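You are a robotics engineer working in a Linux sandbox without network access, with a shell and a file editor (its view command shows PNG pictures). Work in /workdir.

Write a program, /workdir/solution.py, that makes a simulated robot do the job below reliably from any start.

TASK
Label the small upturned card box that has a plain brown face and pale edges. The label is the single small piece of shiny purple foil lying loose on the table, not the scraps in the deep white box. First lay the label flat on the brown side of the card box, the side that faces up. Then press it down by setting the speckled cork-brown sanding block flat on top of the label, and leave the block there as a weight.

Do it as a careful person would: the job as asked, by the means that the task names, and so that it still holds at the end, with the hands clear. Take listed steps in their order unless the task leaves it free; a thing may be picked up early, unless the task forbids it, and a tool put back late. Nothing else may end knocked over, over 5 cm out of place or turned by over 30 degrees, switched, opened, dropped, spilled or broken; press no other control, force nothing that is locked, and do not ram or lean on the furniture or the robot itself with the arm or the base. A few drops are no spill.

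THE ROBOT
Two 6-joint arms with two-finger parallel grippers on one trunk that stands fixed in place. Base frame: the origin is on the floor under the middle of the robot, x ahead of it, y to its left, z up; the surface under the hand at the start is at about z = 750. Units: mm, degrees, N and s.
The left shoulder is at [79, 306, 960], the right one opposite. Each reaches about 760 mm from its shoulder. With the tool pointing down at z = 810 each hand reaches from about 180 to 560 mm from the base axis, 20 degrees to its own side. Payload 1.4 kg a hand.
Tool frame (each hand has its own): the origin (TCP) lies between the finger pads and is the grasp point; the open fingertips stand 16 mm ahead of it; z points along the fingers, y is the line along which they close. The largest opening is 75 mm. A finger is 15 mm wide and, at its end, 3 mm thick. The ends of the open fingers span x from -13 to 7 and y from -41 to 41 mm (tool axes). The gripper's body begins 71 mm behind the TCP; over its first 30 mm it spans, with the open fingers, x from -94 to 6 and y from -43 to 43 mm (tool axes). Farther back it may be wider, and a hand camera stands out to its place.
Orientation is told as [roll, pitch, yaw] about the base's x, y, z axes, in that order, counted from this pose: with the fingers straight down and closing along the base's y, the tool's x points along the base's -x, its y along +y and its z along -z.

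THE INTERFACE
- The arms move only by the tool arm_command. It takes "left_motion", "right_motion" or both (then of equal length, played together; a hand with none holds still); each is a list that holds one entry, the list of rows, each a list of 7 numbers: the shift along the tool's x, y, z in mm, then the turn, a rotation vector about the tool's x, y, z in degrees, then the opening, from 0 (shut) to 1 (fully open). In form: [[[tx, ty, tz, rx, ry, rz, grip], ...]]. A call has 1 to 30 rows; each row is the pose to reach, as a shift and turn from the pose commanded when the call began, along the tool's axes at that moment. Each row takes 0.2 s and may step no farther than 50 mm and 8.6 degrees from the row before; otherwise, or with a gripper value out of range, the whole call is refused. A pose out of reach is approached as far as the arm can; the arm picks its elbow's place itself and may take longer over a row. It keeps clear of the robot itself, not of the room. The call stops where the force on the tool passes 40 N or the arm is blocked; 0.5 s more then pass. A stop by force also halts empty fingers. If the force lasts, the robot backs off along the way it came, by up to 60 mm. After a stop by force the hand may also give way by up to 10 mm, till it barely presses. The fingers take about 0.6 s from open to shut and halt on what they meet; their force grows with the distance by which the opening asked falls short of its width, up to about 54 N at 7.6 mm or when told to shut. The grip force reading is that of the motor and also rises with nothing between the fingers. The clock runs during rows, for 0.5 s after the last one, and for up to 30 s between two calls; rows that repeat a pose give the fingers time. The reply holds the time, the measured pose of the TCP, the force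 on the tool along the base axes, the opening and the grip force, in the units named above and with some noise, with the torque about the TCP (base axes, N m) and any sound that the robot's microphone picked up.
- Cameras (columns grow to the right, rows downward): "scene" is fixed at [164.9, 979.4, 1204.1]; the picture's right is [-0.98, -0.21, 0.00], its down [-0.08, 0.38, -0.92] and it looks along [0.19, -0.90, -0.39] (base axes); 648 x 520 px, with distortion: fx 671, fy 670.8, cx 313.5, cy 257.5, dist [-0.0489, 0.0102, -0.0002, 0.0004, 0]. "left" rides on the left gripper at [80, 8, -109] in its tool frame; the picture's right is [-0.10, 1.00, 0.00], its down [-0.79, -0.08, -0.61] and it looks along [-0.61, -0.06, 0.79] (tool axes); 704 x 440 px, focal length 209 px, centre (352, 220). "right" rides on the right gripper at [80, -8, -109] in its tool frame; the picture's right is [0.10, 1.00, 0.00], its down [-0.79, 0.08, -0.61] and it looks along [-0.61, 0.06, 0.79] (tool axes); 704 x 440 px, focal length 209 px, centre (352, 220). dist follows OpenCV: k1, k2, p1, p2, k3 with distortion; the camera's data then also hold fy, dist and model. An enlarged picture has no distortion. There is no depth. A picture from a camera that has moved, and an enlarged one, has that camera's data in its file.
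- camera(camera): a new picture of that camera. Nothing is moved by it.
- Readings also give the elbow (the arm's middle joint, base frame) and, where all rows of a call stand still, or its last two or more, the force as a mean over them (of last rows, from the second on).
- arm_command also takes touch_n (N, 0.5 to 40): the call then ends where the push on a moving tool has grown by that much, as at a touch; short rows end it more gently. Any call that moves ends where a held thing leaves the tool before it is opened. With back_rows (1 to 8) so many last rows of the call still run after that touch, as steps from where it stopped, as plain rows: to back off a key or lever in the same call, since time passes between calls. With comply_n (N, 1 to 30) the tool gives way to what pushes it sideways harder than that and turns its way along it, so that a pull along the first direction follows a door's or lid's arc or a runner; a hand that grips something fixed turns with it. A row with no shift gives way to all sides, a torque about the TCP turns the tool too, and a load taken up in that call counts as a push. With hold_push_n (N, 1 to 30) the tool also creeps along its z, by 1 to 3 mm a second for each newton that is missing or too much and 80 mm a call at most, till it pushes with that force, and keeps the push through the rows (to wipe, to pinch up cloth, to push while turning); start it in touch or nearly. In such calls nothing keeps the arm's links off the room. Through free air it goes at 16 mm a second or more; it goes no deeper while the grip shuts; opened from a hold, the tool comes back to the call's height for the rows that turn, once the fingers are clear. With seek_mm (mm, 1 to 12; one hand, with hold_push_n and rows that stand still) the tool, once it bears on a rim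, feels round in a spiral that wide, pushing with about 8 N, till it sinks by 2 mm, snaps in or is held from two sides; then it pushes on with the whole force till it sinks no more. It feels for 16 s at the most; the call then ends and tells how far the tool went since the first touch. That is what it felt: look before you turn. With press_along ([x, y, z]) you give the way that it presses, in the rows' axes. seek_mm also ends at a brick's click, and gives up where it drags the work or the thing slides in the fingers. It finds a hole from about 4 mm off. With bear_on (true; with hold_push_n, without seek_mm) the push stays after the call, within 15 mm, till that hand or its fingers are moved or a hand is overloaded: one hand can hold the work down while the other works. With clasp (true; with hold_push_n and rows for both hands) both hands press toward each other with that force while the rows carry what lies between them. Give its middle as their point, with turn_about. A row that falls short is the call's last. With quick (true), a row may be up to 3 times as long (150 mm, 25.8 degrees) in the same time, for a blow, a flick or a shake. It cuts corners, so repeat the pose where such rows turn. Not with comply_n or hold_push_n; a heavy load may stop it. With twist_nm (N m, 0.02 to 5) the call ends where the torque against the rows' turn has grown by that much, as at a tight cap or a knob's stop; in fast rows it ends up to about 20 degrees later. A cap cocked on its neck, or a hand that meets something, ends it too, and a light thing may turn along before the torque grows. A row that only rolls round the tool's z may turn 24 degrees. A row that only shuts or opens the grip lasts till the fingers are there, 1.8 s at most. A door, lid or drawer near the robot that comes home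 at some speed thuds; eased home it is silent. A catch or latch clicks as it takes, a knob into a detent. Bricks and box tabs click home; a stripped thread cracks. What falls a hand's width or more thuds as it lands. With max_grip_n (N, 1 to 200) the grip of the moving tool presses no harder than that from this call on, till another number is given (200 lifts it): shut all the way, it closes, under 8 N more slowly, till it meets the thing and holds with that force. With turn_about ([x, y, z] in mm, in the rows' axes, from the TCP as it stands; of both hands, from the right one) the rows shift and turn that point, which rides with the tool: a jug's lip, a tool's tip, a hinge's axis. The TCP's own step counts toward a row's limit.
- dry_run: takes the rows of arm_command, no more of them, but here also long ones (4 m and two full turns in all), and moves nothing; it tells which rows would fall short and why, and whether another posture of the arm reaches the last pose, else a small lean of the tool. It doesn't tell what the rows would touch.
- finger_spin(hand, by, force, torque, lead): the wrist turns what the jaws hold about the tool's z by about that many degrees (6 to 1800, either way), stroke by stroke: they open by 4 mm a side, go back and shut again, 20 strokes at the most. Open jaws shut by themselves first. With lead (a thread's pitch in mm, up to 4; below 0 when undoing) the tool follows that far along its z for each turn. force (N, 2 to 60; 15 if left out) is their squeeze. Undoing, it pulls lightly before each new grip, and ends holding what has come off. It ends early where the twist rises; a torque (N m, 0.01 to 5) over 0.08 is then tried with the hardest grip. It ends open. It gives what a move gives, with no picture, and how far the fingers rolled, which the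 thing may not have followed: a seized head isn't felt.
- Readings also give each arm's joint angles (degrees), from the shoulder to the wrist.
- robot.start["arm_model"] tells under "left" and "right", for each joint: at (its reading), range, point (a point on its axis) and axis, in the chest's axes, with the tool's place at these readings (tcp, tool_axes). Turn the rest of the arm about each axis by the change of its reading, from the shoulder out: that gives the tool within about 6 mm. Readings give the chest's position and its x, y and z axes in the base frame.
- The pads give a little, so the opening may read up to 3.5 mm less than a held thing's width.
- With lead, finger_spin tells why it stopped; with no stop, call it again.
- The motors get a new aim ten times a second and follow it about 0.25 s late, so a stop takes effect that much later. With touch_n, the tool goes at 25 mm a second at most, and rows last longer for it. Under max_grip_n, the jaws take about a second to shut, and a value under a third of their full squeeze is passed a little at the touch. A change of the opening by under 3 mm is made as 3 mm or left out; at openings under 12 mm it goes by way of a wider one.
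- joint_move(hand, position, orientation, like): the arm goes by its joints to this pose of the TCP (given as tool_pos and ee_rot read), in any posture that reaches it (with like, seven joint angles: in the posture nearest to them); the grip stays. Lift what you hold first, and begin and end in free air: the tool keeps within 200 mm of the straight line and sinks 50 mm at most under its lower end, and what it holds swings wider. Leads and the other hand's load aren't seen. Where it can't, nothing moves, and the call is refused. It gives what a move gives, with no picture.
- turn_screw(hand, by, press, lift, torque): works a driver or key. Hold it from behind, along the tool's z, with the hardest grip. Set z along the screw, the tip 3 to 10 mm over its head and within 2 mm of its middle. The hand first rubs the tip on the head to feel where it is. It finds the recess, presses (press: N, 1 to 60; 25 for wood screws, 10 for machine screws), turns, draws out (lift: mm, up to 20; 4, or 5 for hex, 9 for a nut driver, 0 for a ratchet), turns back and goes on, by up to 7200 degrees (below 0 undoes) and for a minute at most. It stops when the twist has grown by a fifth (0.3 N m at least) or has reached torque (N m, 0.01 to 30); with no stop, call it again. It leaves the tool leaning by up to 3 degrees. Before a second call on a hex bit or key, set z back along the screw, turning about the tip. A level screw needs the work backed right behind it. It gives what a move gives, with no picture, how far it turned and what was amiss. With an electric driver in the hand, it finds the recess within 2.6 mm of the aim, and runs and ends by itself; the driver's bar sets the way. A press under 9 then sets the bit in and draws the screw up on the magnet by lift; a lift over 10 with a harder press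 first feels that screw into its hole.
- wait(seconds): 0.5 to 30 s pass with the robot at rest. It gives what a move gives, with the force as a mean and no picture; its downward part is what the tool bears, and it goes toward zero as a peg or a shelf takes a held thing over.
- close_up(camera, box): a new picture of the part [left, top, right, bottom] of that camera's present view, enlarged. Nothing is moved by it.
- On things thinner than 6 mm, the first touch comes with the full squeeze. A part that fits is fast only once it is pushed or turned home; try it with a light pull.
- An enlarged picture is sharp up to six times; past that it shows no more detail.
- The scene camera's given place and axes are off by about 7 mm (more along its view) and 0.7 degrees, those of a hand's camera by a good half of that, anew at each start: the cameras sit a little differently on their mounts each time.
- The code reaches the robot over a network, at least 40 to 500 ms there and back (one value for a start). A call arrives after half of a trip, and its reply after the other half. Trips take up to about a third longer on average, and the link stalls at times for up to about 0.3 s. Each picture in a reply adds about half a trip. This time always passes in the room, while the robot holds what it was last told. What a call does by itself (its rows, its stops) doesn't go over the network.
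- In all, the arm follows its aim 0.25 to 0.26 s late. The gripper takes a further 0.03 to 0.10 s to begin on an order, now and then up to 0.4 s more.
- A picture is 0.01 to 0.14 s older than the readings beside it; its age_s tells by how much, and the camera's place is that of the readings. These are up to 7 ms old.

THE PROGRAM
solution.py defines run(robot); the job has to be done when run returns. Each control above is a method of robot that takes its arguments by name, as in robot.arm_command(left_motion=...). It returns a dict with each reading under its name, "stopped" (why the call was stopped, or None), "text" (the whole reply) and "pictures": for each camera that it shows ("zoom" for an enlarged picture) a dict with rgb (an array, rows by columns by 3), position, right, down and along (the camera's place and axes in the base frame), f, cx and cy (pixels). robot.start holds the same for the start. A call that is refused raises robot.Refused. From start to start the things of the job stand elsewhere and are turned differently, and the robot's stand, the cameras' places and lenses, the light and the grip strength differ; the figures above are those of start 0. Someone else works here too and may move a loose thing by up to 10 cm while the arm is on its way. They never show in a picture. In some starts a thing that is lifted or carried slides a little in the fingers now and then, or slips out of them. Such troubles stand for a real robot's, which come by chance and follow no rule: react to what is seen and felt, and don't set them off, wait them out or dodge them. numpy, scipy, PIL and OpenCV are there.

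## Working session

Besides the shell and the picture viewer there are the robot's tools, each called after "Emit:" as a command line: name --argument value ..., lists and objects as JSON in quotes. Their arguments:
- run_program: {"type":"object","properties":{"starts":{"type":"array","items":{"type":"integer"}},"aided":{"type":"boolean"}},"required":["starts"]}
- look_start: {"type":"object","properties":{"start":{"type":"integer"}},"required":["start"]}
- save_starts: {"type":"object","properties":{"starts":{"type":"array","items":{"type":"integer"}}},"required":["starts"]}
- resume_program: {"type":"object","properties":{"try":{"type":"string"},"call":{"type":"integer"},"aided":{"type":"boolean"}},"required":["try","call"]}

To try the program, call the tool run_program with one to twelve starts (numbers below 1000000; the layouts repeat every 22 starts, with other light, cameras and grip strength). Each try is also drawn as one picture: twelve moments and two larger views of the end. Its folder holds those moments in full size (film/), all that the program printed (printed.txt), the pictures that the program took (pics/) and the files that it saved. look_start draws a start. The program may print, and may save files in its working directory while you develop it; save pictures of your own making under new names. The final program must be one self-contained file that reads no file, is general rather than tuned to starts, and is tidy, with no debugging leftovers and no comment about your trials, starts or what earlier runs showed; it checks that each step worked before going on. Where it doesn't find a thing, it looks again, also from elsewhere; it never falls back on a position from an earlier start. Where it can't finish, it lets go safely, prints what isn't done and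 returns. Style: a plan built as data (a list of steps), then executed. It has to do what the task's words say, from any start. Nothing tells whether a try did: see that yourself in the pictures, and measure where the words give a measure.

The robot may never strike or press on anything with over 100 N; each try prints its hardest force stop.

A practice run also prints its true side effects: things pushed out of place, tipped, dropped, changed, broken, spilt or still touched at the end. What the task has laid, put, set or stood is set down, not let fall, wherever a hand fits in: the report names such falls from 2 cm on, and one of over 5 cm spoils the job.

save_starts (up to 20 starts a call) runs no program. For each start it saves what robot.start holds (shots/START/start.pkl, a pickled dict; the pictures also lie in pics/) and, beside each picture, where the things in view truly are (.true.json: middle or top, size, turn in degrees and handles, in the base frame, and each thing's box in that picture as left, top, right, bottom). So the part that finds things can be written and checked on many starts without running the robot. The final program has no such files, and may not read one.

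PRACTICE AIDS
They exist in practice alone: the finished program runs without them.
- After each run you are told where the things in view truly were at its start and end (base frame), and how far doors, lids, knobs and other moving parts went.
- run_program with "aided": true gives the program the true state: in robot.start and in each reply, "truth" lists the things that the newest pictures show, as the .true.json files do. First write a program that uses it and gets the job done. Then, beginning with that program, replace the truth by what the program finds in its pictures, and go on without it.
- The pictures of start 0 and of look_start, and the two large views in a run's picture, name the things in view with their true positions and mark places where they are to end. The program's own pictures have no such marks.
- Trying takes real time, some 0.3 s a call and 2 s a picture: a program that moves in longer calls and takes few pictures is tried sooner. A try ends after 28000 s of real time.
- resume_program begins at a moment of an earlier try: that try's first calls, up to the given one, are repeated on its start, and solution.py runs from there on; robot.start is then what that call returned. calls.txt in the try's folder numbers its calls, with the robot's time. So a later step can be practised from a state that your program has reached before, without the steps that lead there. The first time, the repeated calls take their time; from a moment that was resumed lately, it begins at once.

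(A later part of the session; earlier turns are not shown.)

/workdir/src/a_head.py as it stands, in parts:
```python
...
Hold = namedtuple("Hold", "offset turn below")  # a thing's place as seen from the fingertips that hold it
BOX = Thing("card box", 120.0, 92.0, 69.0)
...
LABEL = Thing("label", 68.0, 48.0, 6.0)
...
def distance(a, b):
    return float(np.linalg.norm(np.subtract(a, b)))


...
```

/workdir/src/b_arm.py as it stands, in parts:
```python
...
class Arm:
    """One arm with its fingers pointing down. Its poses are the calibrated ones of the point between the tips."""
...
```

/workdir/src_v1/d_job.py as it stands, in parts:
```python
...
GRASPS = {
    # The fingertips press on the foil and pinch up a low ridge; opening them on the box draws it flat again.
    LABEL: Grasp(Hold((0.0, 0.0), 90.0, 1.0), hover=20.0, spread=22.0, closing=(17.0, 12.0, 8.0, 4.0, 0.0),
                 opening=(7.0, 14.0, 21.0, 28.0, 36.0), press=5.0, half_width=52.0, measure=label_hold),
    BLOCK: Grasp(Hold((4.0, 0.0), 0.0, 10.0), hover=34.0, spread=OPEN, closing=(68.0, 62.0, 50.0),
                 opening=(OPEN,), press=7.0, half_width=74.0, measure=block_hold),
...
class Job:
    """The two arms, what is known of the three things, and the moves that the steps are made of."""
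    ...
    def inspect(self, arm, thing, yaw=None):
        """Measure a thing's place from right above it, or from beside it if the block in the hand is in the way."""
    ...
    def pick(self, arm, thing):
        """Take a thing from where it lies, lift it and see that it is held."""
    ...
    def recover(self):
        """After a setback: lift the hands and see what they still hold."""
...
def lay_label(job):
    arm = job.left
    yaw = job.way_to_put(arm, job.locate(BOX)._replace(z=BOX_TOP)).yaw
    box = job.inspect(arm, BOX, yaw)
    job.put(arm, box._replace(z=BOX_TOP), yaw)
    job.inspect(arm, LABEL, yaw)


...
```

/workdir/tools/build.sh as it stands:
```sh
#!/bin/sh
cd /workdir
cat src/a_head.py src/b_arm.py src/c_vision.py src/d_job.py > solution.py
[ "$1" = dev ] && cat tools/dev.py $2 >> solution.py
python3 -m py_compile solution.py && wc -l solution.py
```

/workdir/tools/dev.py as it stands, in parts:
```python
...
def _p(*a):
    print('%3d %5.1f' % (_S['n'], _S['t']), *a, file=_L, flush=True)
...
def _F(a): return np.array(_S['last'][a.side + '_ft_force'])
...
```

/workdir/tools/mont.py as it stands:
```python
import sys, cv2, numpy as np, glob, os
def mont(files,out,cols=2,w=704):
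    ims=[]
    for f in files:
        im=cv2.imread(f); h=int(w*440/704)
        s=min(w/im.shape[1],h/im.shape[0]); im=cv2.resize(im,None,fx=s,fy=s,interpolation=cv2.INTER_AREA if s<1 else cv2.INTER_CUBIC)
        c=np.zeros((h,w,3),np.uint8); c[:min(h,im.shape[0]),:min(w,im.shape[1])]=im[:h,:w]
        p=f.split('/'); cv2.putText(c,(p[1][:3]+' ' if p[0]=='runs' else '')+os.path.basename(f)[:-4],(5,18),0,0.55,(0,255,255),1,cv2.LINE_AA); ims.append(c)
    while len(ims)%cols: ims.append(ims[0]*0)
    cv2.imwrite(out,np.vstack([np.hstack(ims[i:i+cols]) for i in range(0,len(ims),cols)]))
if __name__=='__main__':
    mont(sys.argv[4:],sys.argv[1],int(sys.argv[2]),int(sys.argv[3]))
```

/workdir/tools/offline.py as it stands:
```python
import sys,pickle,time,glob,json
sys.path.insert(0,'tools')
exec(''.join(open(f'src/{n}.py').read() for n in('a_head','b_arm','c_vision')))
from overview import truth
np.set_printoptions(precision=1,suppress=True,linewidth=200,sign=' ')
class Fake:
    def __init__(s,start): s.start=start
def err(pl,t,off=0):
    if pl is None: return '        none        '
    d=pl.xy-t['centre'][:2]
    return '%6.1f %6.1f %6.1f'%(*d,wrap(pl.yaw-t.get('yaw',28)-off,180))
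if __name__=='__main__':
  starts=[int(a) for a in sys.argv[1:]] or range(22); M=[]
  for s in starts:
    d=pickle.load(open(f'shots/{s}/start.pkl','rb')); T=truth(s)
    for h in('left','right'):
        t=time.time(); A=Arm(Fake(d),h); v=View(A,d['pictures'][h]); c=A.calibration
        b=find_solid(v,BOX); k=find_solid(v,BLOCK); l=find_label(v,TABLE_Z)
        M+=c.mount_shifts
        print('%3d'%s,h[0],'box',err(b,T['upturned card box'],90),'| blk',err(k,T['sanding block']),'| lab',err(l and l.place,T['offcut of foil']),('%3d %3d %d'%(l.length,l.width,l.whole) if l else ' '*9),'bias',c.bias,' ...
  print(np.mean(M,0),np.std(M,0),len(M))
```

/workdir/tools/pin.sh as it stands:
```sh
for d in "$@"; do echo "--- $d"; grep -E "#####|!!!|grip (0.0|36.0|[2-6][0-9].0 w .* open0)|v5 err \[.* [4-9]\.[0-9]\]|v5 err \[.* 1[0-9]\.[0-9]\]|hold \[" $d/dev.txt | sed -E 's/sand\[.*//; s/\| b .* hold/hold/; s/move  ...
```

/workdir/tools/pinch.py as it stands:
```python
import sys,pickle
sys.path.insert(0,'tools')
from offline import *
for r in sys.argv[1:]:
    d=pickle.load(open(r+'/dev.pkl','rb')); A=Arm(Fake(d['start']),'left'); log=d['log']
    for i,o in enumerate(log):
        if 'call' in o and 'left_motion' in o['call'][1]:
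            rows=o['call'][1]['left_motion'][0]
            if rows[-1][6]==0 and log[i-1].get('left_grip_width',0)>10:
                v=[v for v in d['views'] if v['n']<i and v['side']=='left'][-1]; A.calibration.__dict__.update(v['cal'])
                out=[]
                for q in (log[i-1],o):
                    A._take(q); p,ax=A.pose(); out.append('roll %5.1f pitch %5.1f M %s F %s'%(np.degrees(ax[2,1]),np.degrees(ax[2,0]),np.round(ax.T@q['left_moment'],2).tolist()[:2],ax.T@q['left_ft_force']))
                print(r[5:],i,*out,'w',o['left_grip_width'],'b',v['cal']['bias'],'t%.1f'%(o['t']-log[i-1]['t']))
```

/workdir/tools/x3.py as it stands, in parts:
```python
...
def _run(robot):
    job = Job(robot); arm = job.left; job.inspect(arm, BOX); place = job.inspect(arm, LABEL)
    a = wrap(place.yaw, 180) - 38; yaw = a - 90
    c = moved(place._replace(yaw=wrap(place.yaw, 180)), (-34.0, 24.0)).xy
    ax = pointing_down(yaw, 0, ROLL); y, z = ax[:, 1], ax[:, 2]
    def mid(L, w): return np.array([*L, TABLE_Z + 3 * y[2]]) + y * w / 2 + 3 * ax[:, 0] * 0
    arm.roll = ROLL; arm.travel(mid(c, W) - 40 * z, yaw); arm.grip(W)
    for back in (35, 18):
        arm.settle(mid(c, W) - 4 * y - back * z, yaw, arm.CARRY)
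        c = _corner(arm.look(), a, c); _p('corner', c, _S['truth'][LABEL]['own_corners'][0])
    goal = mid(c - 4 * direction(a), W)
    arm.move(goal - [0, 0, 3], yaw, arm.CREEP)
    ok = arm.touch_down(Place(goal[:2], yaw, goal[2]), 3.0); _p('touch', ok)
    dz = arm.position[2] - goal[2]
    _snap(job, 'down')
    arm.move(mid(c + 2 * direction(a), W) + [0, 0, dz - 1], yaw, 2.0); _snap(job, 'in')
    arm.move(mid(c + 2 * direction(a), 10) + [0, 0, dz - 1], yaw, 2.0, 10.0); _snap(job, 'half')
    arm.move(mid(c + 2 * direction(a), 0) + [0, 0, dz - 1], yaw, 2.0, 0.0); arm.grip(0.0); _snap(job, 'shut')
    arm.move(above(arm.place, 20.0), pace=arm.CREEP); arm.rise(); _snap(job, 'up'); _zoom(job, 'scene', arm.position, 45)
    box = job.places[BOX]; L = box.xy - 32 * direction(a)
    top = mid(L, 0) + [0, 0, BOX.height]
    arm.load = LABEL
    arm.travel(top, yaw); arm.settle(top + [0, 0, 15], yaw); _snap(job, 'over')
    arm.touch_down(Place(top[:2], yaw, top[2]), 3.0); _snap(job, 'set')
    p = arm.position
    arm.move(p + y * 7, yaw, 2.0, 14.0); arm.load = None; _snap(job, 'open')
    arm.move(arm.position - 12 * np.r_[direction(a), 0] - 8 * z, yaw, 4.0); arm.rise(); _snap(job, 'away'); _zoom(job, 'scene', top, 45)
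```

```bash
cd /workdir; cut -c1-200 runs/014_start12/dev.txt | head -24; python3 - <<'E'
import pickle
d=pickle.load(open('runs/014_start12/dev.pkl','rb'))
for o in d['log'][-8:]:
    if 'left_joint angles' in o: print(o['left_joint angles'],o['left_ee_rot'],o['stopped'], o['text'].split('\n')[0:1], [l for l in o['text'].split('\n') if 'short' in l or 'reach' in l])
E
```

```text
  0   0.0 r LOOK  card[15.  -0.8 -2.6] sand[  5.1 -10.7  -4.4] labe[ 8.1 -2.9 -4.4] | b [-1.3 -1.1  0.7] sd [ 0.6  0.4  2.7] tw0.0 m [ 5.6 -1.  -6.4] 1 
  0   0.0 l LOOK  card[ 1.1 -1.6 -0.3] sand[  5.6 -17.2  -0.6] labe[ 1.  -5.9 -2.4] | b [ 0.5 -2.2  3.3] sd [ 0.7  0.9  1.6] tw0.0 m [ 0.  0.  0.] 0 
  1   2.0 r move [263.3 -67.9 975. ] y0 p0 v36 err [ 0.1 -1.2 -1.7] dy0.1 F [-3.3 -1.9 -1.2] w75.1 
  2   5.0 r move [ 260. -330.  975.] y-0 p0 v36 err [-0.2 -0.4 -1.1] dy-0.1 F [-2.5  0.5 -1.2] w75.1 
  3   7.2 l move [ 287.8  195.   889. ] y-25 p0 v36 err [-0.5 -0.5  0.7] dy-0.0 F [ 4.3 -1.7 -0.6] w75.1 
  4   7.2 l LOOK  card[-1.9 -1.9 -0.2] labe[-2.8 -4.7 -0.1] | b [ 0.5 -1.9  1. ] sd [ 0.5  0.4  0.4] tw0.2 m [ 1.3  0.1 -0.8] 1 
  5   9.7 l move [ 288.4   31.2  864. ] y-50 p0 v36 err [-1.8 -0.3 -1.4] dy-0.2 F [-3.2  3.8  0. ] w75.1 
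  6   9.7 l LOOK  sand[ -4.9 -11.7  -0.2] labe[-3.2 -0.2 -3.5] | b [ 0.5 -2.1  1.3] sd [ 0.6  0.4  1.2] tw-2.1 m [ 1.3  0.1 -0.8] 1 
  7  14.6 l move [ 220.3   65.1  864. ] y-103 p0 v36 err [-1.1 -0.2  0.5] dy0.1 F [ 1.5 -2.8 -0.2] w75.1 
  8  16.0 l grip 21.0 w 20.5 f 0.1 [ 219.4   64.7  865. ] foil[275.0, 55.0, 754.0] z[761, 754, 756, 760] open1.0 sand[400.0, -86.0, 765.0] y89.0 ft[750.0, 780.0]
  9  17.2 l move [ 219.4   65.4  785.1] y-104 p0 v22 err [-1.7  0.9 51.1] dy0.0 F [-0.3  0.9  1.5] w20.5 
 10  19.7 l move [ 219.4   65.4  785.1] y-104 p0 v10 err [-0.4  1.8 51.7] dy-0.4 F [-1.   0.   1.5] w20.5 
 11  22.1 l move [ 219.4   65.4  785.1] y-104 p0 v10 err [-1.1  0.9 51.9] dy-0.1 F [ 0.9 -0.1  2.4] w20.5 
 12  22.1 corner [ 235.5   59.3] [233.0, 61.0, 761.0]
 13  24.1 l move [ 232.3   60.1  770.3] y-104 p0 v22 err [-1.6  2.2 59.2] dy-0.3 F [-1.3  0.   2.2] w20.5 
 13  24.1 Traceback (most recent call last):
  File "solution.py", line 1083, in run
    try: _run(_Robot(robot))
         ~~~~^^^^^^^^^^^^^^^
  File "solution.py", line 1114, in _run
    arm.settle(mid(c, W) - 4 * y - back * z, yaw, arm.CARRY)
    ~~~~~~~~~~^^^^^^^^^^^^^^^^^^^^^^^^^^^^^^^^^^^^^^^^^^^^^^
  File "solution.py", line 357, in settle
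    self.move(position, yaw, self.SLOW)
[76.1, 4.2, 0.0, 130.1, 33.7, 115.8, -28.6] [28.2, 1.2, -101.6] None ['t: 14.6'] []
[76.3, 4.2, 0.0, 130.1, 33.6, 116.1, -28.6] [28.5, 1.3, -101.7] None ['t: 16.0'] []
[76.5, 8.1, 0.0, 133.5, 26.9, 116.2, -28.1] [28.4, 1.6, -101.5] None ['t: 17.2'] ["left hand out of reach, approached as far as the arm can: row 3 (row 3: the arm would meet the robot's body; short by 13.0 mm and 0.0 degrees)"]
[76.3, 8.2, 0.0, 133.3, 27.1, 116.2, -28.6] [28.3, 2.0, -101.7] None ['t: 19.7'] []
[76.4, 8.0, 0.0, 133.4, 27.0, 116.2, -28.2] [28.4, 1.6, -101.6] None ['t: 22.1'] []
[74.2, 10.4, 0.0, 132.8, 24.2, 115.8, -30.8] [28.4, 1.8, -101.7] None ['t: 24.1'] ["left hand out of reach, approached as far as the arm can: row 5 (row 5: the arm would meet the robot's body; short by 7.0 mm and 0.0 degrees)"]
```

```bash
cd /workdir; sed -i 's/    a = wrap(place.yaw, 180) - 38; yaw = a - 90/    a = wrap(place.yaw, 180) - 43; yaw = a - 90; ROLL = 14.0 if place.xy[0] < 300 else 28.0/' tools/x3.py; tools/build.sh dev tools/x3.py
```

```text
1132 solution.py
```

Emit:
run_program --starts '[12,0]' --aided true

```text
start 12: the program ran to its end; ended at 29 s after 18 calls; force stops 0; side effects: none; picture: runs/015_start12/film.png
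truly, at the start (base frame, mm): offcut of foil middle [275.0, 55.0, 754.0], its own corners [[233.0, 61.0, 761.0], [256.0, 19.0, 754.0], [317.0, 50.0, 756.0], [292.0, 91.0, 760.0]], 100% lying open; upturned card box middle [264.0, 207.0, 784.0], turned 153.0 degrees; sanding block middle [400.0, -86.0, 765.0], turned 89.0 degrees; swivel lid middle [447.0, 193.0, 780.0], turned to 128.7 degrees (shut 0.0, open 135.0); wooden pot middle [448.0, 128.0, 761.0], turned -80.0 degrees; wooden box middle [450.0, 105.0, 763.0], turned -86.0 degrees; wooden pot middle [390.0, 38.0, 758.0], turned -50.0 degrees; wrapped parcel middle [635.0, 177.0, 834.0], turned -89.0 degrees; wooden box middle [269.0, 480.0, 846.0], turned 159.0 degrees; wrapped parcel middle [632.0, 176.0, 801.0], turned -90.0 degrees; free end of the tape middle [233.0, -328.0, 828.0], slid to 0.0 (shut 0.0, open 45.0); wrapped parcel middle [635.0, 281.0, 834.0], turned -89.0 degrees; swivel lid middle [273.0, 496.0, 851.0], turned to -0.0 degrees (shut 0.0, open 135.0); swivel lid middle [397.0, 506.0, 866.0], turned to -0.0 degrees (shut 0.0, open 135.0); wooden box middle [397.0, 506.0, 849.0], turned -157.0 degrees; wrapped parcel middle [633.0, 281.0, 801.0], turned -89.0 degrees
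truly, at the end (base frame, mm): offcut of foil middle [275.0, 55.0, 754.0], its own corners [[233.0, 61.0, 761.0], [256.0, 19.0, 754.0], [317.0, 50.0, 756.0], [292.0, 91.0, 760.0]], 100% lying open; upturned card box middle [333.0, 227.0, 784.0], turned 158.0 degrees; sanding block middle [400.0, -86.0, 765.0], turned 89.0 degrees; free end of the tape middle [233.0, -328.0, 828.0], slid to 0.0 (shut 0.0, open 45.0); wooden pot middle [390.0, 38.0, 758.0], turned -50.0 degrees; tape roll middle [317.0, -326.0, 808.0], turned to 0.0 degrees (shut 0.0, open 360.0); ball of spoilt foil middle [449.0, -406.0, 910.0], turned 98.0 degrees; red tape dispenser middle [305.0, -326.0, 798.0], turned -89.0 degrees; wooden box middle [450.0, 105.0, 763.0], turned -86.0 degrees; wooden pot middle [448.0, 128.0, 761.0], turned -80.0 degrees; small patterned box middle [282.0, -397.0, 758.0], turned -92.0 degrees; offcut of foil middle [461.0, -466.0, 933.0], its own corners [[422.0, -427.0, 920.0], [449.0, -521.0, 932.0], [502.0, -505.0, 946.0], [476.0, -413.0, 927.0]], 100% lying open; swivel lid middle [447.0, 193.0, 780.0], turned to 128.7 degrees (shut 0.0, open 135.0); ball of spoilt foil middle [447.0, -495.0, 911.0], turned -74.0 degrees; red gift box lid middle [286.0, -516.0, 783.0], turned -93.0 degrees; ball of spoilt foil middle [466.0, -543.0, 910.0], turned 67.0 degrees
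truly, parts that move: swivel lid turns from 0 (shut) to 135 (open) degrees: 128.7 at the start, 128.7 to 128.7 on the way, 128.7 at the end; free end of the tape slides from 0 (shut) to 45 (open) mm: 0 at the start, 0 to 0 on the way, 0 at the end; swivel lid turns from 0 (shut) to 135 (open) degrees: -0 at the start, -0 to -0 on the way, -0 at the end; swivel lid turns from 0 (shut) to 135 (open) degrees: -0 at the start, -0 to -0 on the way, -0 at the end; tape roll turns from 0 (shut) to 360 (open) degrees: 0 at the start, 0 to 0 on the way, 0 at the end; swivel lid turns from 0 (shut) to 135 (open) degrees: 128.7 at the start, 128.7 to 128.7 on the way, 128.7 at the end
Traceback (most recent call last):
  File "solution.py", line 1083, in run
    try: _run(_Robot(robot))
         ~~~~^^^^^^^^^^^^^^^
  File "solution.py", line 1118, in _run
    ok = arm.touch_down(Place(goal[:2], yaw, goal[2]), 3.0); _p('touch', ok)
  File "solution.py", line 362, in touch_down
    self.move(above(hand, -depth), hand.yaw, self.CREEP)
    ~~~~~~~~~^^^^^^^^^^^^^^^^^^^^^^^^^^^^^^^^^^^^^^^^^^^
  File "solution.py", line 1045, in g
    r = f(*a, **k); after(r, *a, **k); return r
  File "solution.py", line 337, in move
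    self._play(aims + aims[-1:], [*openings[1:], openings[-1]])
    ~~~~~~~~~~^^^^^^^^^^^^^^^^^^^^^^^^^^^^^^^^^^^^^^^^^^^^^^^^^
  File "solution.py", line 310, in _play
    reply = self.robot.arm_command(**{f"{self.side}_motion": [rows]})
  File "solution.py", line 1039, in f
    o = getattr(s.r, n)(**k); _S['n'] += 1; _S['t'] = o.get('t', _S['t']); _truth(o); _S['last'] = o
Refused: row 1 steps farther than a row can; nothing moved

start 0: the program ran to its end; ended at 36 s after 20 calls; force stops 1, the hardest at 40 N; side effects: foil piece is still touched; picture: runs/015_start0/film.png
truly, at the start (base frame, mm): offcut of foil middle [325.0, 205.0, 754.0], its own corners [[283.0, 211.0, 761.0], [306.0, 169.0, 754.0], [367.0, 200.0, 756.0], [342.0, 241.0, 760.0]], 100% lying open; upturned card box middle [425.0, 447.0, 784.0], turned -60.0 degrees; sanding block middle [284.0, 40.0, 765.0], turned -77.0 degrees; free end of the tape middle [283.0, -178.0, 828.0], slid to 0.0 (shut 0.0, open 45.0); tape roll middle [367.0, -176.0, 808.0], turned to 0.0 degrees (shut 0.0, open 360.0); red tape dispenser middle [355.0, -176.0, 798.0], turned -89.0 degrees; wooden box middle [319.0, 630.0, 846.0], turned 159.0 degrees; swivel lid middle [498.0, 343.0, 780.0], turned to 128.7 degrees (shut 0.0, open 135.0); swivel lid middle [323.0, 646.0, 851.0], turned to -0.0 degrees (shut 0.0, open 135.0); wooden pot middle [440.0, 188.0, 758.0], turned -50.0 degrees; wooden pot middle [498.0, 278.0, 761.0], turned -80.0 degrees; wooden box middle [500.0, 255.0, 763.0], turned -86.0 degrees; swivel lid middle [256.0, 662.0, 810.0], turned to -0.0 degrees (shut 0.0, open 135.0); small patterned box middle [332.0, -247.0, 758.0], turned -92.0 degrees; swivel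 lid middle [447.0, 656.0, 866.0], turned to -0.0 degrees (shut 0.0, open 135.0); wooden pot middle [552.0, -77.0, 780.0], turned -95.0 degrees
truly, at the end (base frame, mm): offcut of foil middle [317.0, 202.0, 756.0], its own corners [[287.0, 210.0, 762.0], [295.0, 173.0, 762.0], [347.0, 196.0, 764.0], [317.0, 206.0, 761.0]], 81% lying open; upturned card box middle [425.0, 447.0, 784.0], turned -60.0 degrees; sanding block middle [284.0, 40.0, 765.0], turned -77.0 degrees; wooden pot middle [440.0, 188.0, 758.0], turned -50.0 degrees; free end of the tape middle [283.0, -178.0, 828.0], slid to 0.0 (shut 0.0, open 45.0); red gift box lid middle [336.0, -366.0, 783.0], turned -93.0 degrees; wooden box middle [500.0, 255.0, 763.0], turned -86.0 degrees; wooden pot middle [498.0, 278.0, 761.0], turned -80.0 degrees; ball of spoilt foil middle [497.0, -345.0, 911.0], turned -74.0 degrees; small patterned box middle [332.0, -247.0, 758.0], turned -92.0 degrees; swivel lid middle [498.0, 343.0, 780.0], turned to 128.7 degrees (shut 0.0, open 135.0); tape roll middle [367.0, -176.0, 808.0], turned to 0.0 degrees (shut 0.0, open 360.0); offcut of foil middle [511.0, -316.0, 933.0], its own corners [[472.0, -277.0, 920.0], [499.0, -371.0, 932.0], [552.0, -355.0, 946.0], [526.0, -263.0, 927.0]], 100% lying open; ball of spoilt foil middle [499.0, -256.0, 910.0], turned 98.0 degrees; red tape dispenser middle [355.0, -176.0, 798.0], turned -89.0 degrees; ball of spoilt foil middle [510.0, -435.0, 903.0], turned -11.0 degrees
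truly, parts that move: free end of the tape slides from 0 (shut) to 45 (open) mm: 0 at the start, 0 to 0 on the way, 0 at the end; tape roll turns from 0 (shut) to 360 (open) degrees: 0 at the start, 0 to 0 on the way, 0 at the end; swivel lid turns from 0 (shut) to 135 (open) degrees: 128.7 at the start, 128.7 to 128.7 on the way, 128.7 at the end; swivel lid turns from 0 (shut) to 135 (open) degrees: -0 at the start, -0 to -0 on the way, -0 at the end; swivel lid turns from 0 (shut) to 135 (open) degrees: -0 at the start, -0 to -0 on the way, -0 at the end; swivel lid turns from 0 (shut) to 135 (open) degrees: -0 at the start, -0 to -0 on the way, -0 at the end; swivel lid turns from 0 (shut) to 135 (open) degrees: 128.7 at the start, 128.7 to 128.7 on the way, 128.7 at the end; swivel lid turns from 0 (shut) to 135 (open) degrees: 0 at the start, 0 to 0 on the way, 0 at the end
Traceback (most recent call last):
  File "solution.py", line 1083, in run
    try: _run(_Robot(robot))
         ~~~~^^^^^^^^^^^^^^^
  File "solution.py", line 1123, in _run
    arm.move(mid(c + 2 * direction(a), 0) + [0, 0, dz - 1], yaw, 2.0, 0.0); arm.grip(0.0); _snap(job, 'shut')
    ~~~~~~~~^^^^^^^^^^^^^^^^^^^^^^^^^^^^^^^^^^^^^^^^^^^^^^^^^^^^^^^^^^^^^^
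  File "solution.py", line 1045, in g
    r = f(*a, **k); after(r, *a, **k); return r
  File "solution.py", line 337, in move
    self._play(aims + aims[-1:], [*openings[1:], openings[-1]])
    ~~~~~~~~~~^^^^^^^^^^^^^^^^^^^^^^^^^^^^^^^^^^^^^^^^^^^^^^^^^
  File "solution.py", line 315, in _play
    raise Setback(f"the {self.side} arm was stopped: {reply['stopped']}")
<run_path>.Setback: the left arm was stopped: stopped in row 5 (left hand): the force on the tool passed its limit at 40 N (the readings are from after the stop); the commanded pose is now the measured one
```

```bash
cd /workdir; for s in 12 0; do grep -v "^  " runs/015_start$s/dev.txt | head -0; sed -n '8,30p' runs/015_start$s/dev.txt | grep -E "^ *[0-9]+ +[0-9.]+ " | cut -c1-190; done; python3 - <<'E'
import pickle
d=pickle.load(open('runs/015_start12/dev.pkl','rb'))
for o in d['log'][-8:]:
    if 'left_joint angles' in o: print(o['left_joint angles'],o['left_ee_rot'],o['stopped'], [l for l in o['text'].split('\n') if 'short' in l or 'reach' in l])
E
python3 tools/mont.py view/m.png 3 500 runs/015_start0/pics/*zoom*.png
```

```text
  6   9.4 l LOOK  sand[ -5.9 -12.   -0.4] labe[-3.  -0.  -3.9] | b [ 0.6 -2.1  1.3] sd [ 0.6  0.4  1.2] tw-2.2 m [ 1.2  0.1 -0.8] 1 
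  7  13.9 l move [ 231.7   62.8  864. ] y-109 p0 v36 err [-0.9  0.5 -0. ] dy-0.0 F [ 2.  -1.9 -0.4] w75.1 
  8  15.2 l grip 21.0 w 20.5 f 0.1 [ 230.2   63.   864.1] foil[275.0, 55.0, 754.0] z[761, 754, 756, 760] open1.0 sand[400.0, -86.0, 765.0] y89.0 ft[750.0, 780.0]
  9  16.6 l move [ 229.1   63.7  786.3] y-109 p0 v22 err [-0.5  0.3 26.1] dy-0.3 F [ 1.2 -1.5  3.3] w20.5 
 10  18.2 l move [ 229.1   63.7  786.3] y-109 p0 v10 err [-2.2  3.5 25.8] dy-0.0 F [ 1.2 -0.7  1.9] w20.5 
 11  19.8 l move [ 229.1   63.7  786.3] y-109 p0 v10 err [-1.7  3.3 26.1] dy-0.4 F [ 0.9 -0.4  2.3] w20.5 
 12  19.8 corner [ 233.7   59.9] [233.0, 61.0, 761.0]
 13  21.2 l move [ 235.6   59.3  769.8] y-109 p0 v22 err [-4.4  9.1 37.9] dy-0.2 F [-1.4  3.3  1.7] w20.5 
 14  23.1 l move [ 235.6   59.3  769.8] y-109 p0 v10 err [-2.3  4.6 41.8] dy-0.2 F [-0.1 -0.6  1.7] w20.5 
 15  25.3 l move [ 235.6   59.3  769.8] y-109 p0 v10 err [-2.5  4.  41.1] dy-0.2 F [-0.8  1.5  2.7] w20.5 
 16  25.3 corner [ 234.1   60.3] [233.0, 61.0, 761.0]
 17  29.1 l move [ 240.    58.3  750.3] y-109 p0 v5 err [-3.1  6.2 54.7] dy-0.1 F [-1.6 -0.1  0.8] w20.5 
 17  29.1 Traceback (most recent call last):
  6  12.5 l LOOK  card[ 1.2  0.7  0.4] sand[ 0.5 -1.1  0.3] labe[-0.3  0.2 -1.6] | b [-1.9 -1.5  2.1] sd [ 0.3  0.4  1.4] tw-0.1 m [ 0.1  3.6 -7.6] 3 
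  7  19.1 l move [ 274.4  214.3  864. ] y-107 p0 v36 err [ 0.3 -0.8  0.9] dy0.1 F [ 1.3 -1.2 -0.1] w74.9 
  8  20.6 l grip 21.0 w 20.5 f 0.0 [ 273.1  214.6  864.7] foil[325.0, 205.0, 754.0] z[761, 754, 756, 760] open1.0 sand[284.0, 40.0, 765.0] y-77.0 ft[750.0, 780.0]
  9  22.7 l move [ 273.3  214.6  785.4] y-107 p0 v22 err [-2.7  1.6 -1.9] dy0.1 F [-0.4 -0.9  1.8] w20.5 
 10  22.7 corner [ 293.7  206.7] [283.0, 211.0, 761.0]
 11  24.2 l move [ 291.1  207.5  770.4] y-107 p0 v22 err [-0.4  0.3 -0. ] dy-0.3 F [-1.9  1.2  1.4] w20.5 
 12  24.2 corner [ 291.2  207.6] [283.0, 211.0, 761.0]
 13  26.5 l move [ 296.3  206.1  753.3] y-107 p0 v5 err [-4.4  2.4  4.1] dy-0.3 F [-11.2   1.5  24.4] w20.5 
 14  27.8 l move [ 296.3  206.1  753.3] y-107 p0 v5 err [-4.2  2.4  4. ] dy-0.5 F [-15.9   0.7  28.6] w20.5 
 14  27.8 touch True
 15  27.8 SNAP down foil[325.0, 205.0, 754.0] z[761, 754, 756, 760] open1.0 [[283.0, 211.0, 761.0], [306.0, 169.0, 754.0], [367.0, 200.0, 756.0], [342.0, 241.0, 760.0]]
 16  30.6 l move [ 302.   204.4  756.4] y-108 p0 v2 err [-9.7  3.8  1.2] dy-1.1 F [-15.9   1.6  22.6] w20.5 
 17  30.6 SNAP in foil[325.0, 205.0, 754.0] z[761, 754, 756, 760] open1.0 [[283.0, 211.0, 761.0], [306.0, 169.0, 754.0], [367.0, 200.0, 756.0], [342.0, 241.0, 760.0]]
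 18  34.2 l move [ 297.3  205.8  753.8] y-108 p0 v2 err [-9.4  4.4  1.2] dy-1.3 F [-12.9  -0.4  23.4] w9.5 
 19  34.2 SNAP half foil[322.0, 206.0, 753.0] z[759, 755, 758, 761] open1.0 [[281.0, 212.0, 759.0], [303.0, 170.0, 755.0], [363.0, 200.0, 758.0], [339.0, 241.0, 761.0]]
 20  35.9 Traceback (most recent call last):
[66.4, 14.2, 0.0, 127.3, 31.8, 100.0, -41.0] [11.9, 1.4, -106.7] None []
[66.4, 14.3, 0.0, 127.1, 32.0, 100.0, -41.3] [11.8, 1.6, -107.0] None []
[65.7, 15.5, 0.0, 126.9, 31.4, 100.0, -41.9] [11.5, 2.0, -106.8] None ["left hand out of reach, approached as far as the arm can: row 3 (row 3: the arm would meet the robot's body; short by 14.0 mm and 0.0 degrees)"]
[65.7, 15.3, 0.0, 126.0, 31.9, 100.0, -41.8] [12.0, 1.6, -106.8] None []
[65.7, 15.5, 0.0, 125.9, 31.9, 99.9, -41.9] [11.8, 1.6, -106.8] None []
[64.9, 16.7, 0.0, 126.0, 30.7, 99.9, -42.5] [11.7, 1.8, -106.7] None ["left hand out of reach, approached as far as the arm can: row 15 (row 15: the arm would meet the robot's body; short by 6.0 mm and 0.0 degrees)"]
```

View /workdir/view/m.png

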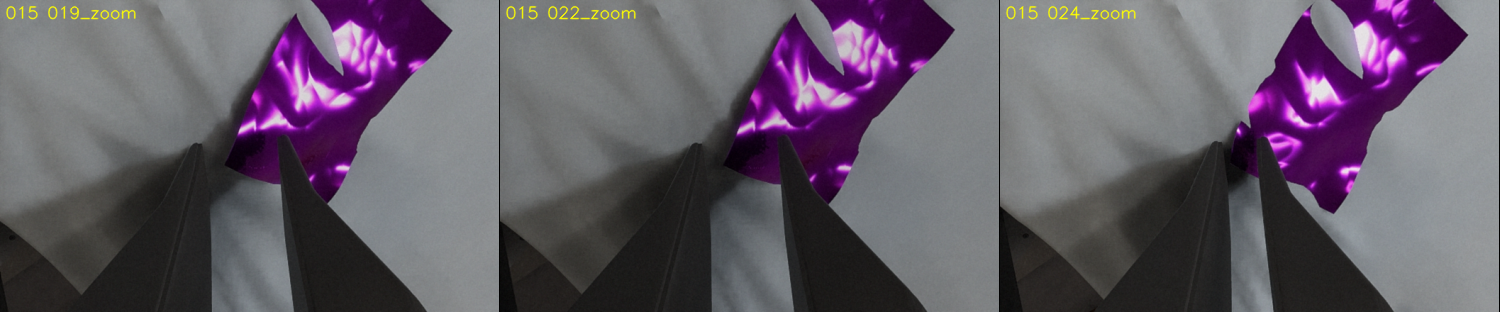

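```bash
cd /workdir; python3 tools/pinch.py runs/008_start0 runs/010_start0 runs/011_start0 runs/011_start3 runs/012_start* | cut -c1-250; sh tools/pin.sh runs/010_start0 runs/011_start* runs/012_start* | grep -v LOOK | grep -v "l err" | cut -c1-130
```

```text
011_start0 12 roll  -0.2 pitch   0.1 M [-0.02, -0.08] F [  1.4  -3.4 -10.2] roll   0.2 pitch   0.4 M [0.07, -0.09] F [ 0.2 -1.3 -8.8] w 1.1 b [-1.8 -1.5  1.8] t1.7
011_start3 12 roll   0.2 pitch  -0.1 M [0.1, -0.09] F [ 6.7 -2.7 -6. ] roll   0.2 pitch   0.1 M [0.15, 0.04] F [-4.2  2.8 -6.7] w 1.4 b [-2.4  0.9  1.5] t1.6
012_start0 14 roll  -0.2 pitch   0.6 M [0.07, -0.15] F [ 2.1 -2.7 -9.3] roll  -0.2 pitch   0.9 M [-0.02, -0.13] F [ 1.8 -2.8 -9.7] w 1.5 b [-1.8 -1.3  3. ] t7.2
012_start0 41 roll   0.4 pitch   0.3 M [0.03, -0.12] F [ 0.  -3.4 -6. ] roll   0.5 pitch   0.6 M [0.07, -0.07] F [ 0.3 -2.1 -7.1] w 1.5 b [-2.7 -1.6 -0.2] t6.8
012_start0 62 roll  -0.0 pitch   0.3 M [-0.0, -0.15] F [ 3.2 -2.7 -9.1] roll   0.2 pitch   0.7 M [0.04, -0.11] F [ 2.2 -0.5 -8.4] w 1.5 b [-1.8 -1.4  2. ] t2.5
012_start12 14 roll  -0.0 pitch   0.0 M [0.03, -0.05] F [ 1.3 -0.4 -7.2] roll  -0.6 pitch   0.0 M [0.0, -0.12] F [ 2.8 -1.5 -7.8] w 0.0 b [ 0.6 -2.1  1.5] t2.0
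012_start12 28 roll  -0.0 pitch   0.3 M [-0.03, -0.04] F [ 1.4 -1.1 -6.3] roll  -0.3 pitch   0.1 M [-0.03, -0.07] F [ 0.5 -0.7 -6.1] w 0.0 b [ 0.5 -2.3  1.5] t2.2
012_start12 42 roll  -0.0 pitch   0.3 M [0.03, -0.02] F [-2.4  0.1 -7.5] roll  -0.3 pitch  -0.0 M [-0.06, -0.02] F [-2.4 -0.1 -6.4] w 1.4 b [ 0.9 -2.6  1.4] t3.0
012_start14 14 roll   0.0 pitch   0.0 M [0.07, -0.09] F [-0.4 -0.  -7.3] roll   0.2 pitch   0.2 M [-0.02, -0.07] F [ 2.  -1.4 -7.4] w 0.0 b [-0.7 -2.5  4.2] t3.0
012_start14 30 roll  -0.1 pitch  -0.1 M [0.07, -0.09] F [ 0.8 -1.5 -6.4] roll   0.0 pitch  -0.1 M [0.06, -0.08] F [ 0.5 -2.  -6.7] w 1.6 b [-1.  -2.6  3.1] t3.1
012_start14 44 roll  -0.5 pitch  -0.1 M [0.01, -0.02] F [-1.4 -1.2 -5.2] roll  -0.6 pitch  -0.2 M [0.03, -0.06] F [-0.7 -0.1 -3.8] w 0.0 b [-1.1 -3.   2.8] t2.2
012_start4 16 roll  -0.2 pitch  -0.0 M [-0.02, -0.0] F [-4.6 -0.  -4.4] roll  -0.1 pitch  -0.0 M [0.02, 0.06] F [-3.2  0.5 -4.3] w 1.6 b [ 2.2  0.8  2. ] t2.2
012_start4 41 roll   0.2 pitch  -0.1 M [0.11, -0.0] F [-2.3  1.2 -9.8] roll   0.2 pitch   0.0 M [-0.01, 0.06] F [-2.   1.  -9.6] w 1.6 b [ 1.8  1.   1.2] t3.1
012_start4 61 roll  -0.1 pitch   0.3 M [-0.02, 0.01] F [ 2.  -0.7 -5.6] roll  -0.0 pitch   0.1 M [-0.02, -0.03] F [ 2.1 -1.6 -5.2] w 0.0 b [ 1.6  0.9  1.2] t2.7
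--- runs/010_start0
--- runs/011_start0
 12 24.8 l grip 0.0 w 1.1 f 54.1 [ 324.7 207.2 749.2] foil[328.0, 202.0, 757.0] z[771, 758, 765, 777] open0.55 
 21 41.6 l grip 34.0 w 33.8 f 0.0 [ 422.1 453.5 819.9] foil[432.0, 452.0, 823.0] z[826, 828, 832, 834] open0.81 
 33 62.5 l grip 50.0 w 61.2 f 53.9 [ 285.7 44.2 759.2] foil[429.0, 452.0, 824.0] z[831, 828, 831, 834] open0.83 
--- runs/011_start3
 12 22.3 l grip 0.0 w 1.4 f 52.6 [ 428.8 89.4 749.1] foil[426.0, 104.0, 754.0] z[762, 753, 761, 756] open0.76 
 21 40.2 l grip 34.0 w 34.3 f 0.0 [ 441.2 369.7 818.9] foil[448.0, 363.0, 822.0] z[827, 820, 827, 825] open0.98 
 30 53.5 !!!!! Setback('the left hand cannot get at the sanding block')
 39 76.4 r grip 50.0 w 61.2 f 52.8 [471.4 -90.9 758. ] foil[447.0, 363.0, 822.0] z[830, 820, 829, 827] open0.97 
 47 93.1 r err [-0.2 0.4 9.4] F [ 5.9 3.7 5. ] w61.2 
 66 125.9 l grip 50.0 w 61.4 f 52.9 [ 426.9 1. 758.9] foil[447.0, 363.0, 822.0] z[830, 820, 829, 827] open0.97 
--- runs/012_start0
 6 12.3 ##### variant {}
 14 31.4 l grip 0.0 w 1.5 f 13.1 [ 322.7 208.8 751. ] foil[326.0, 203.0, 758.0] z[759, 761, 765, 775] open0.62 
 25 54.9 l grip 36.0 w 36.1 f 0.2 [ 427.4 457. 820. ] foil[425.0, 450.0, 821.0] z[820, 819, 828, 822] open0.99 
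 30 60.8 ##### laid foil[423.0, 449.0, 822.0] z[822, 819, 829, 825] open0.98
 30 60.8 ##### variant {'spread': 18.0, 'closing': (13.0, 8.0, 4.0, 0.0)}
 41 87.2 l grip 0.0 w 1.5 f 7.4 [ 412.8 449.9 819.9] foil[423.0, 447.0, 823.0] z[827, 821, 832, 832] open0.73 
 51 105.9 l grip 36.0 w 35.7 f 0.1 [ 314.4 206.7 751.5] foil[313.0, 200.0, 752.0] z[752, 751, 760, 753] open0.88 
 54 111.3 ##### laid foil[311.0, 201.0, 753.0] z[756, 753, 761, 754] open0.84
 54 111.3 ##### variant {'closing': (0.0,), 'mg': 14}
 60 125.9 l grip 22.0 w 20.9 f 0.1 [ 317.6 207. 768.9] foil[311.0, 201.0, 753.0] z[756, 753, 761, 754] open0.84 
 62 130.9 l grip 0.0 w 1.5 f 17.7 [ 322.7 204.8 750.9] foil[316.0, 202.0, 754.0] z[752, 761, 760, 761] open0.56 
 73 150.2 l grip 36.0 w 36.1 f 0.0 [ 436.8 456.6 819.9] foil[419.0, 444.0, 823.0] z[821, 831, 828, 830] open0.58 
 78 156.0 ##### laid foil[418.0, 443.0, 824.0] z[822, 829, 831, 832] open0.61
--- runs/012_start12
 6 9.4 ##### variant {'closing': (0.0,), 'mg': 14}
 14 24.5 l grip 0.0 w 0.0 f 9.1 [ 268.1 56.3 750.9] foil[278.0, 57.0, 755.0] z[759, 763, 767, 771] open1.0 
 18 30.2 !!!!! the label is not in the hand
 18 30.2 ##### variant {'closing': (15.0, 8.0, 0.0), 'press': 3.0}
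 28 46.9 l grip 0.0 w 0.0 f 36.8 [ 266.2 54.5 750.7] foil[281.0, 66.0, 754.0] z[758, 758, 763, 768] open1.0 
 32 52.6 !!!!! the label is not in the hand
 32 52.6 ##### variant {}
 42 69.2 l grip 0.0 w 1.4 f 55.7 [ 287. 74.2 750.8] foil[284.0, 70.0, 754.0] z[759, 758, 762, 763] open0.73 
 52 85.2 l grip 36.0 w 35.8 f 0.1 [ 360.6 225.4 821.4] foil[363.0, 227.0, 822.0] z[826, 827, 831, 831] open0.85 
 57 90.8 ##### laid foil[363.0, 226.0, 823.0] z[827, 827, 832, 831] open0.85
--- runs/012_start14
 6 11.0 ##### variant {'spread': 18.0, 'closing': (13.0, 8.0, 4.0, 0.0)}
 14 26.9 l grip 0.0 w 0.0 f 39.9 [ 372. 156.8 750.9] foil[381.0, 158.0, 755.0] z[756, 763, 762, 761] open0.88 
 18 33.5 !!!!! the label is not in the hand
 18 33.5 ##### variant {'closing': (0.0,), 'mg': 14}
 28 53.9 l grip 22.0 w 20.9 f 0.0 [ 366.1 154.4 769.8] foil[378.0, 159.0, 755.0] z[757, 765, 762, 760] open0.89 
 30 59.6 l grip 0.0 w 1.6 f 15.9 [ 367. 156.1 751. ] foil[379.0, 151.0, 756.0] z[763, 750, 764, 771] open0.65 
 34 66.2 !!!!! the label is not in the hand
 34 66.2 ##### variant {'closing': (15.0, 8.0, 0.0), 'press': 3.0}
 42 79.4 l grip 22.0 w 22.3 f 0.0 [ 385.7 148.5 767.8] foil[381.0, 141.0, 754.0] z[761, 753, 757, 757] open0.71 
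 44 84.0 l grip 0.0 w 0.0 f 40.0 [ 387.5 150.4 750.8] foil[385.0, 151.0, 754.0] z[759, 756, 758, 757] open0.7 
 48 90.7 !!!!! the label is not in the hand
--- runs/012_start4
 6 12.1 ##### variant {'closing': (15.0, 8.0, 0.0), 'press': 3.0}
 16 30.3 l grip 0.0 w 1.6 f 38.9 [ 316.3 0.1 751. ] foil[325.0, 8.0, 755.0] z[763, 761, 760, 759] open0.69 
 27 53.5 l grip 36.0 w 35.9 f 0.1 [ 368.6 236. 819.7] foil[364.0, 232.0, 822.0] z[826, 830, 822, 825] open0.94 
 32 60.4 ##### laid foil[363.0, 232.0, 822.0] z[828, 829, 823, 827] open0.9
 32 60.4 ##### variant {}
 38 70.4 l grip 22.0 w 22.4 f 0.0 [ 353.7 220.6 838.3] foil[363.0, 232.0, 822.0] z[828, 829, 823, 827] open0.9 
 41 78.0 l grip 0.0 w 1.6 f 54.9 [ 350.7 221.6 819.9] foil[359.0, 228.0, 825.0] z[825, 827, 834, 842] open0.55 
 50 97.6 l grip 36.0 w 35.9 f 0.0 [307.1 -5.5 752.5] foil[317.0, -2.0, 754.0] z[761, 751, 756, 759] open0.73 
 53 103.9 ##### laid foil[315.0, 0.0, 754.0] z[762, 751, 756, 763] open0.74
 53 103.9 ##### variant {'spread': 18.0, 'closing': (13.0, 8.0, 4.0, 0.0)}
 61 119.3 l grip 0.0 w 0.0 f 42.0 [ 321.5 2.4 750.8] foil[323.0, 3.0, 754.0] z[766, 751, 757, 758] open0.74 
 65 126.4 !!!!! the label is not in the hand
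```

```bash
cd /workdir; cat > tools/x4.py <<'E'
LAY={0:(425,447),1:(336,166),2:(433,331),3:(443,364),4:(363,238),5:(261,242),6:(331,193),7:(301,296),8:(437,332),9:(356,365),10:(387,345),11:(323,273),12:(264,207),13:(259,253),14:(335,264),15:(423,387),16:(416,275),17:(328,301),18:(379,444),19:(401,424),20:(306,496),21:(429,419)}
def _layout():
    return min(LAY, key=lambda k: distance(LAY[k], _S['truth'][BOX]['centre'][:2]))
def _shape():
    t=_S['truth'][LABEL]; c=np.array(t['own_corners'])
    return 'L%.0f/%.0f W%.0f/%.0f z%s c%s o%.2f' % (distance(c[0,:2],c[3,:2]),distance(c[1,:2],c[2,:2]),distance(c[0,:2],c[1,:2]),distance(c[2,:2],c[3,:2]),[int(q) for q in c[:,2]-(750 if c[:,2].mean()<800 else 819)],[int(q) for q in t['centre']],t['lies_open'])
def _zoom(job): job.left.robot.close_up(camera='left', box=[352-90,195-60,352+90,195+60])
def _run(robot):
    job = Job(robot); arm = job.left; V = VARIANTS[_layout()]; _p('##### variant', V); job.inspect(arm, BOX)
    s = V['s']; n = int(round(s / V.get('step', 5)))
    GRASPS[LABEL] = GRASPS[LABEL]._replace(hold=Hold(V.get('off', (0.0, 0.0)), V.get('turn', 90.0), 1.0), press=V.get('p', 3.0), spread=s,
        closing=tuple(np.linspace(s, 0, n + 1)[1:]), opening=tuple(np.linspace(0, s + V.get('more', 10), n + 3)[1:]))
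    g = Arm.grip
    def grip(a, *o):
        if len(o) > 2:
            _p('#### F', _F(a)[2], _shape()); _zoom(job)
            for k in range(0, len(o), 2):
                g(a, *o[k:k + 2]); _p('#### w%.1f' % a.width, 'F', _F(a)[2], _shape())
                if k == 2: _zoom(job)
            _zoom(job)
        else: g(a, *o)
    Arm.grip = grip
    try:
        job.pick(arm, LABEL); lay_label(job)
        _p('##### laid', _shape())
    except Setback as e: _p('#####!!!!!', e, _shape()); job.recover()
E
cat > tools/v.py <<'E'
VARIANTS={12:dict(s=40),14:dict(s=40),4:dict(s=40),13:dict(s=28,turn=0),9:dict(s=28,turn=0),20:dict(s=28,turn=0)}
E
cat > tools/sum.sh <<'E'
for d in "$@"; do echo "--- $d"; grep -E "####|Trace|Error" $d/dev.txt | sed -E 's/^ *[0-9]+ +[0-9.]+ #+//' ; done
E
tools/build.sh dev "tools/v.py tools/x4.py"
```

```text
1114 solution.py
```

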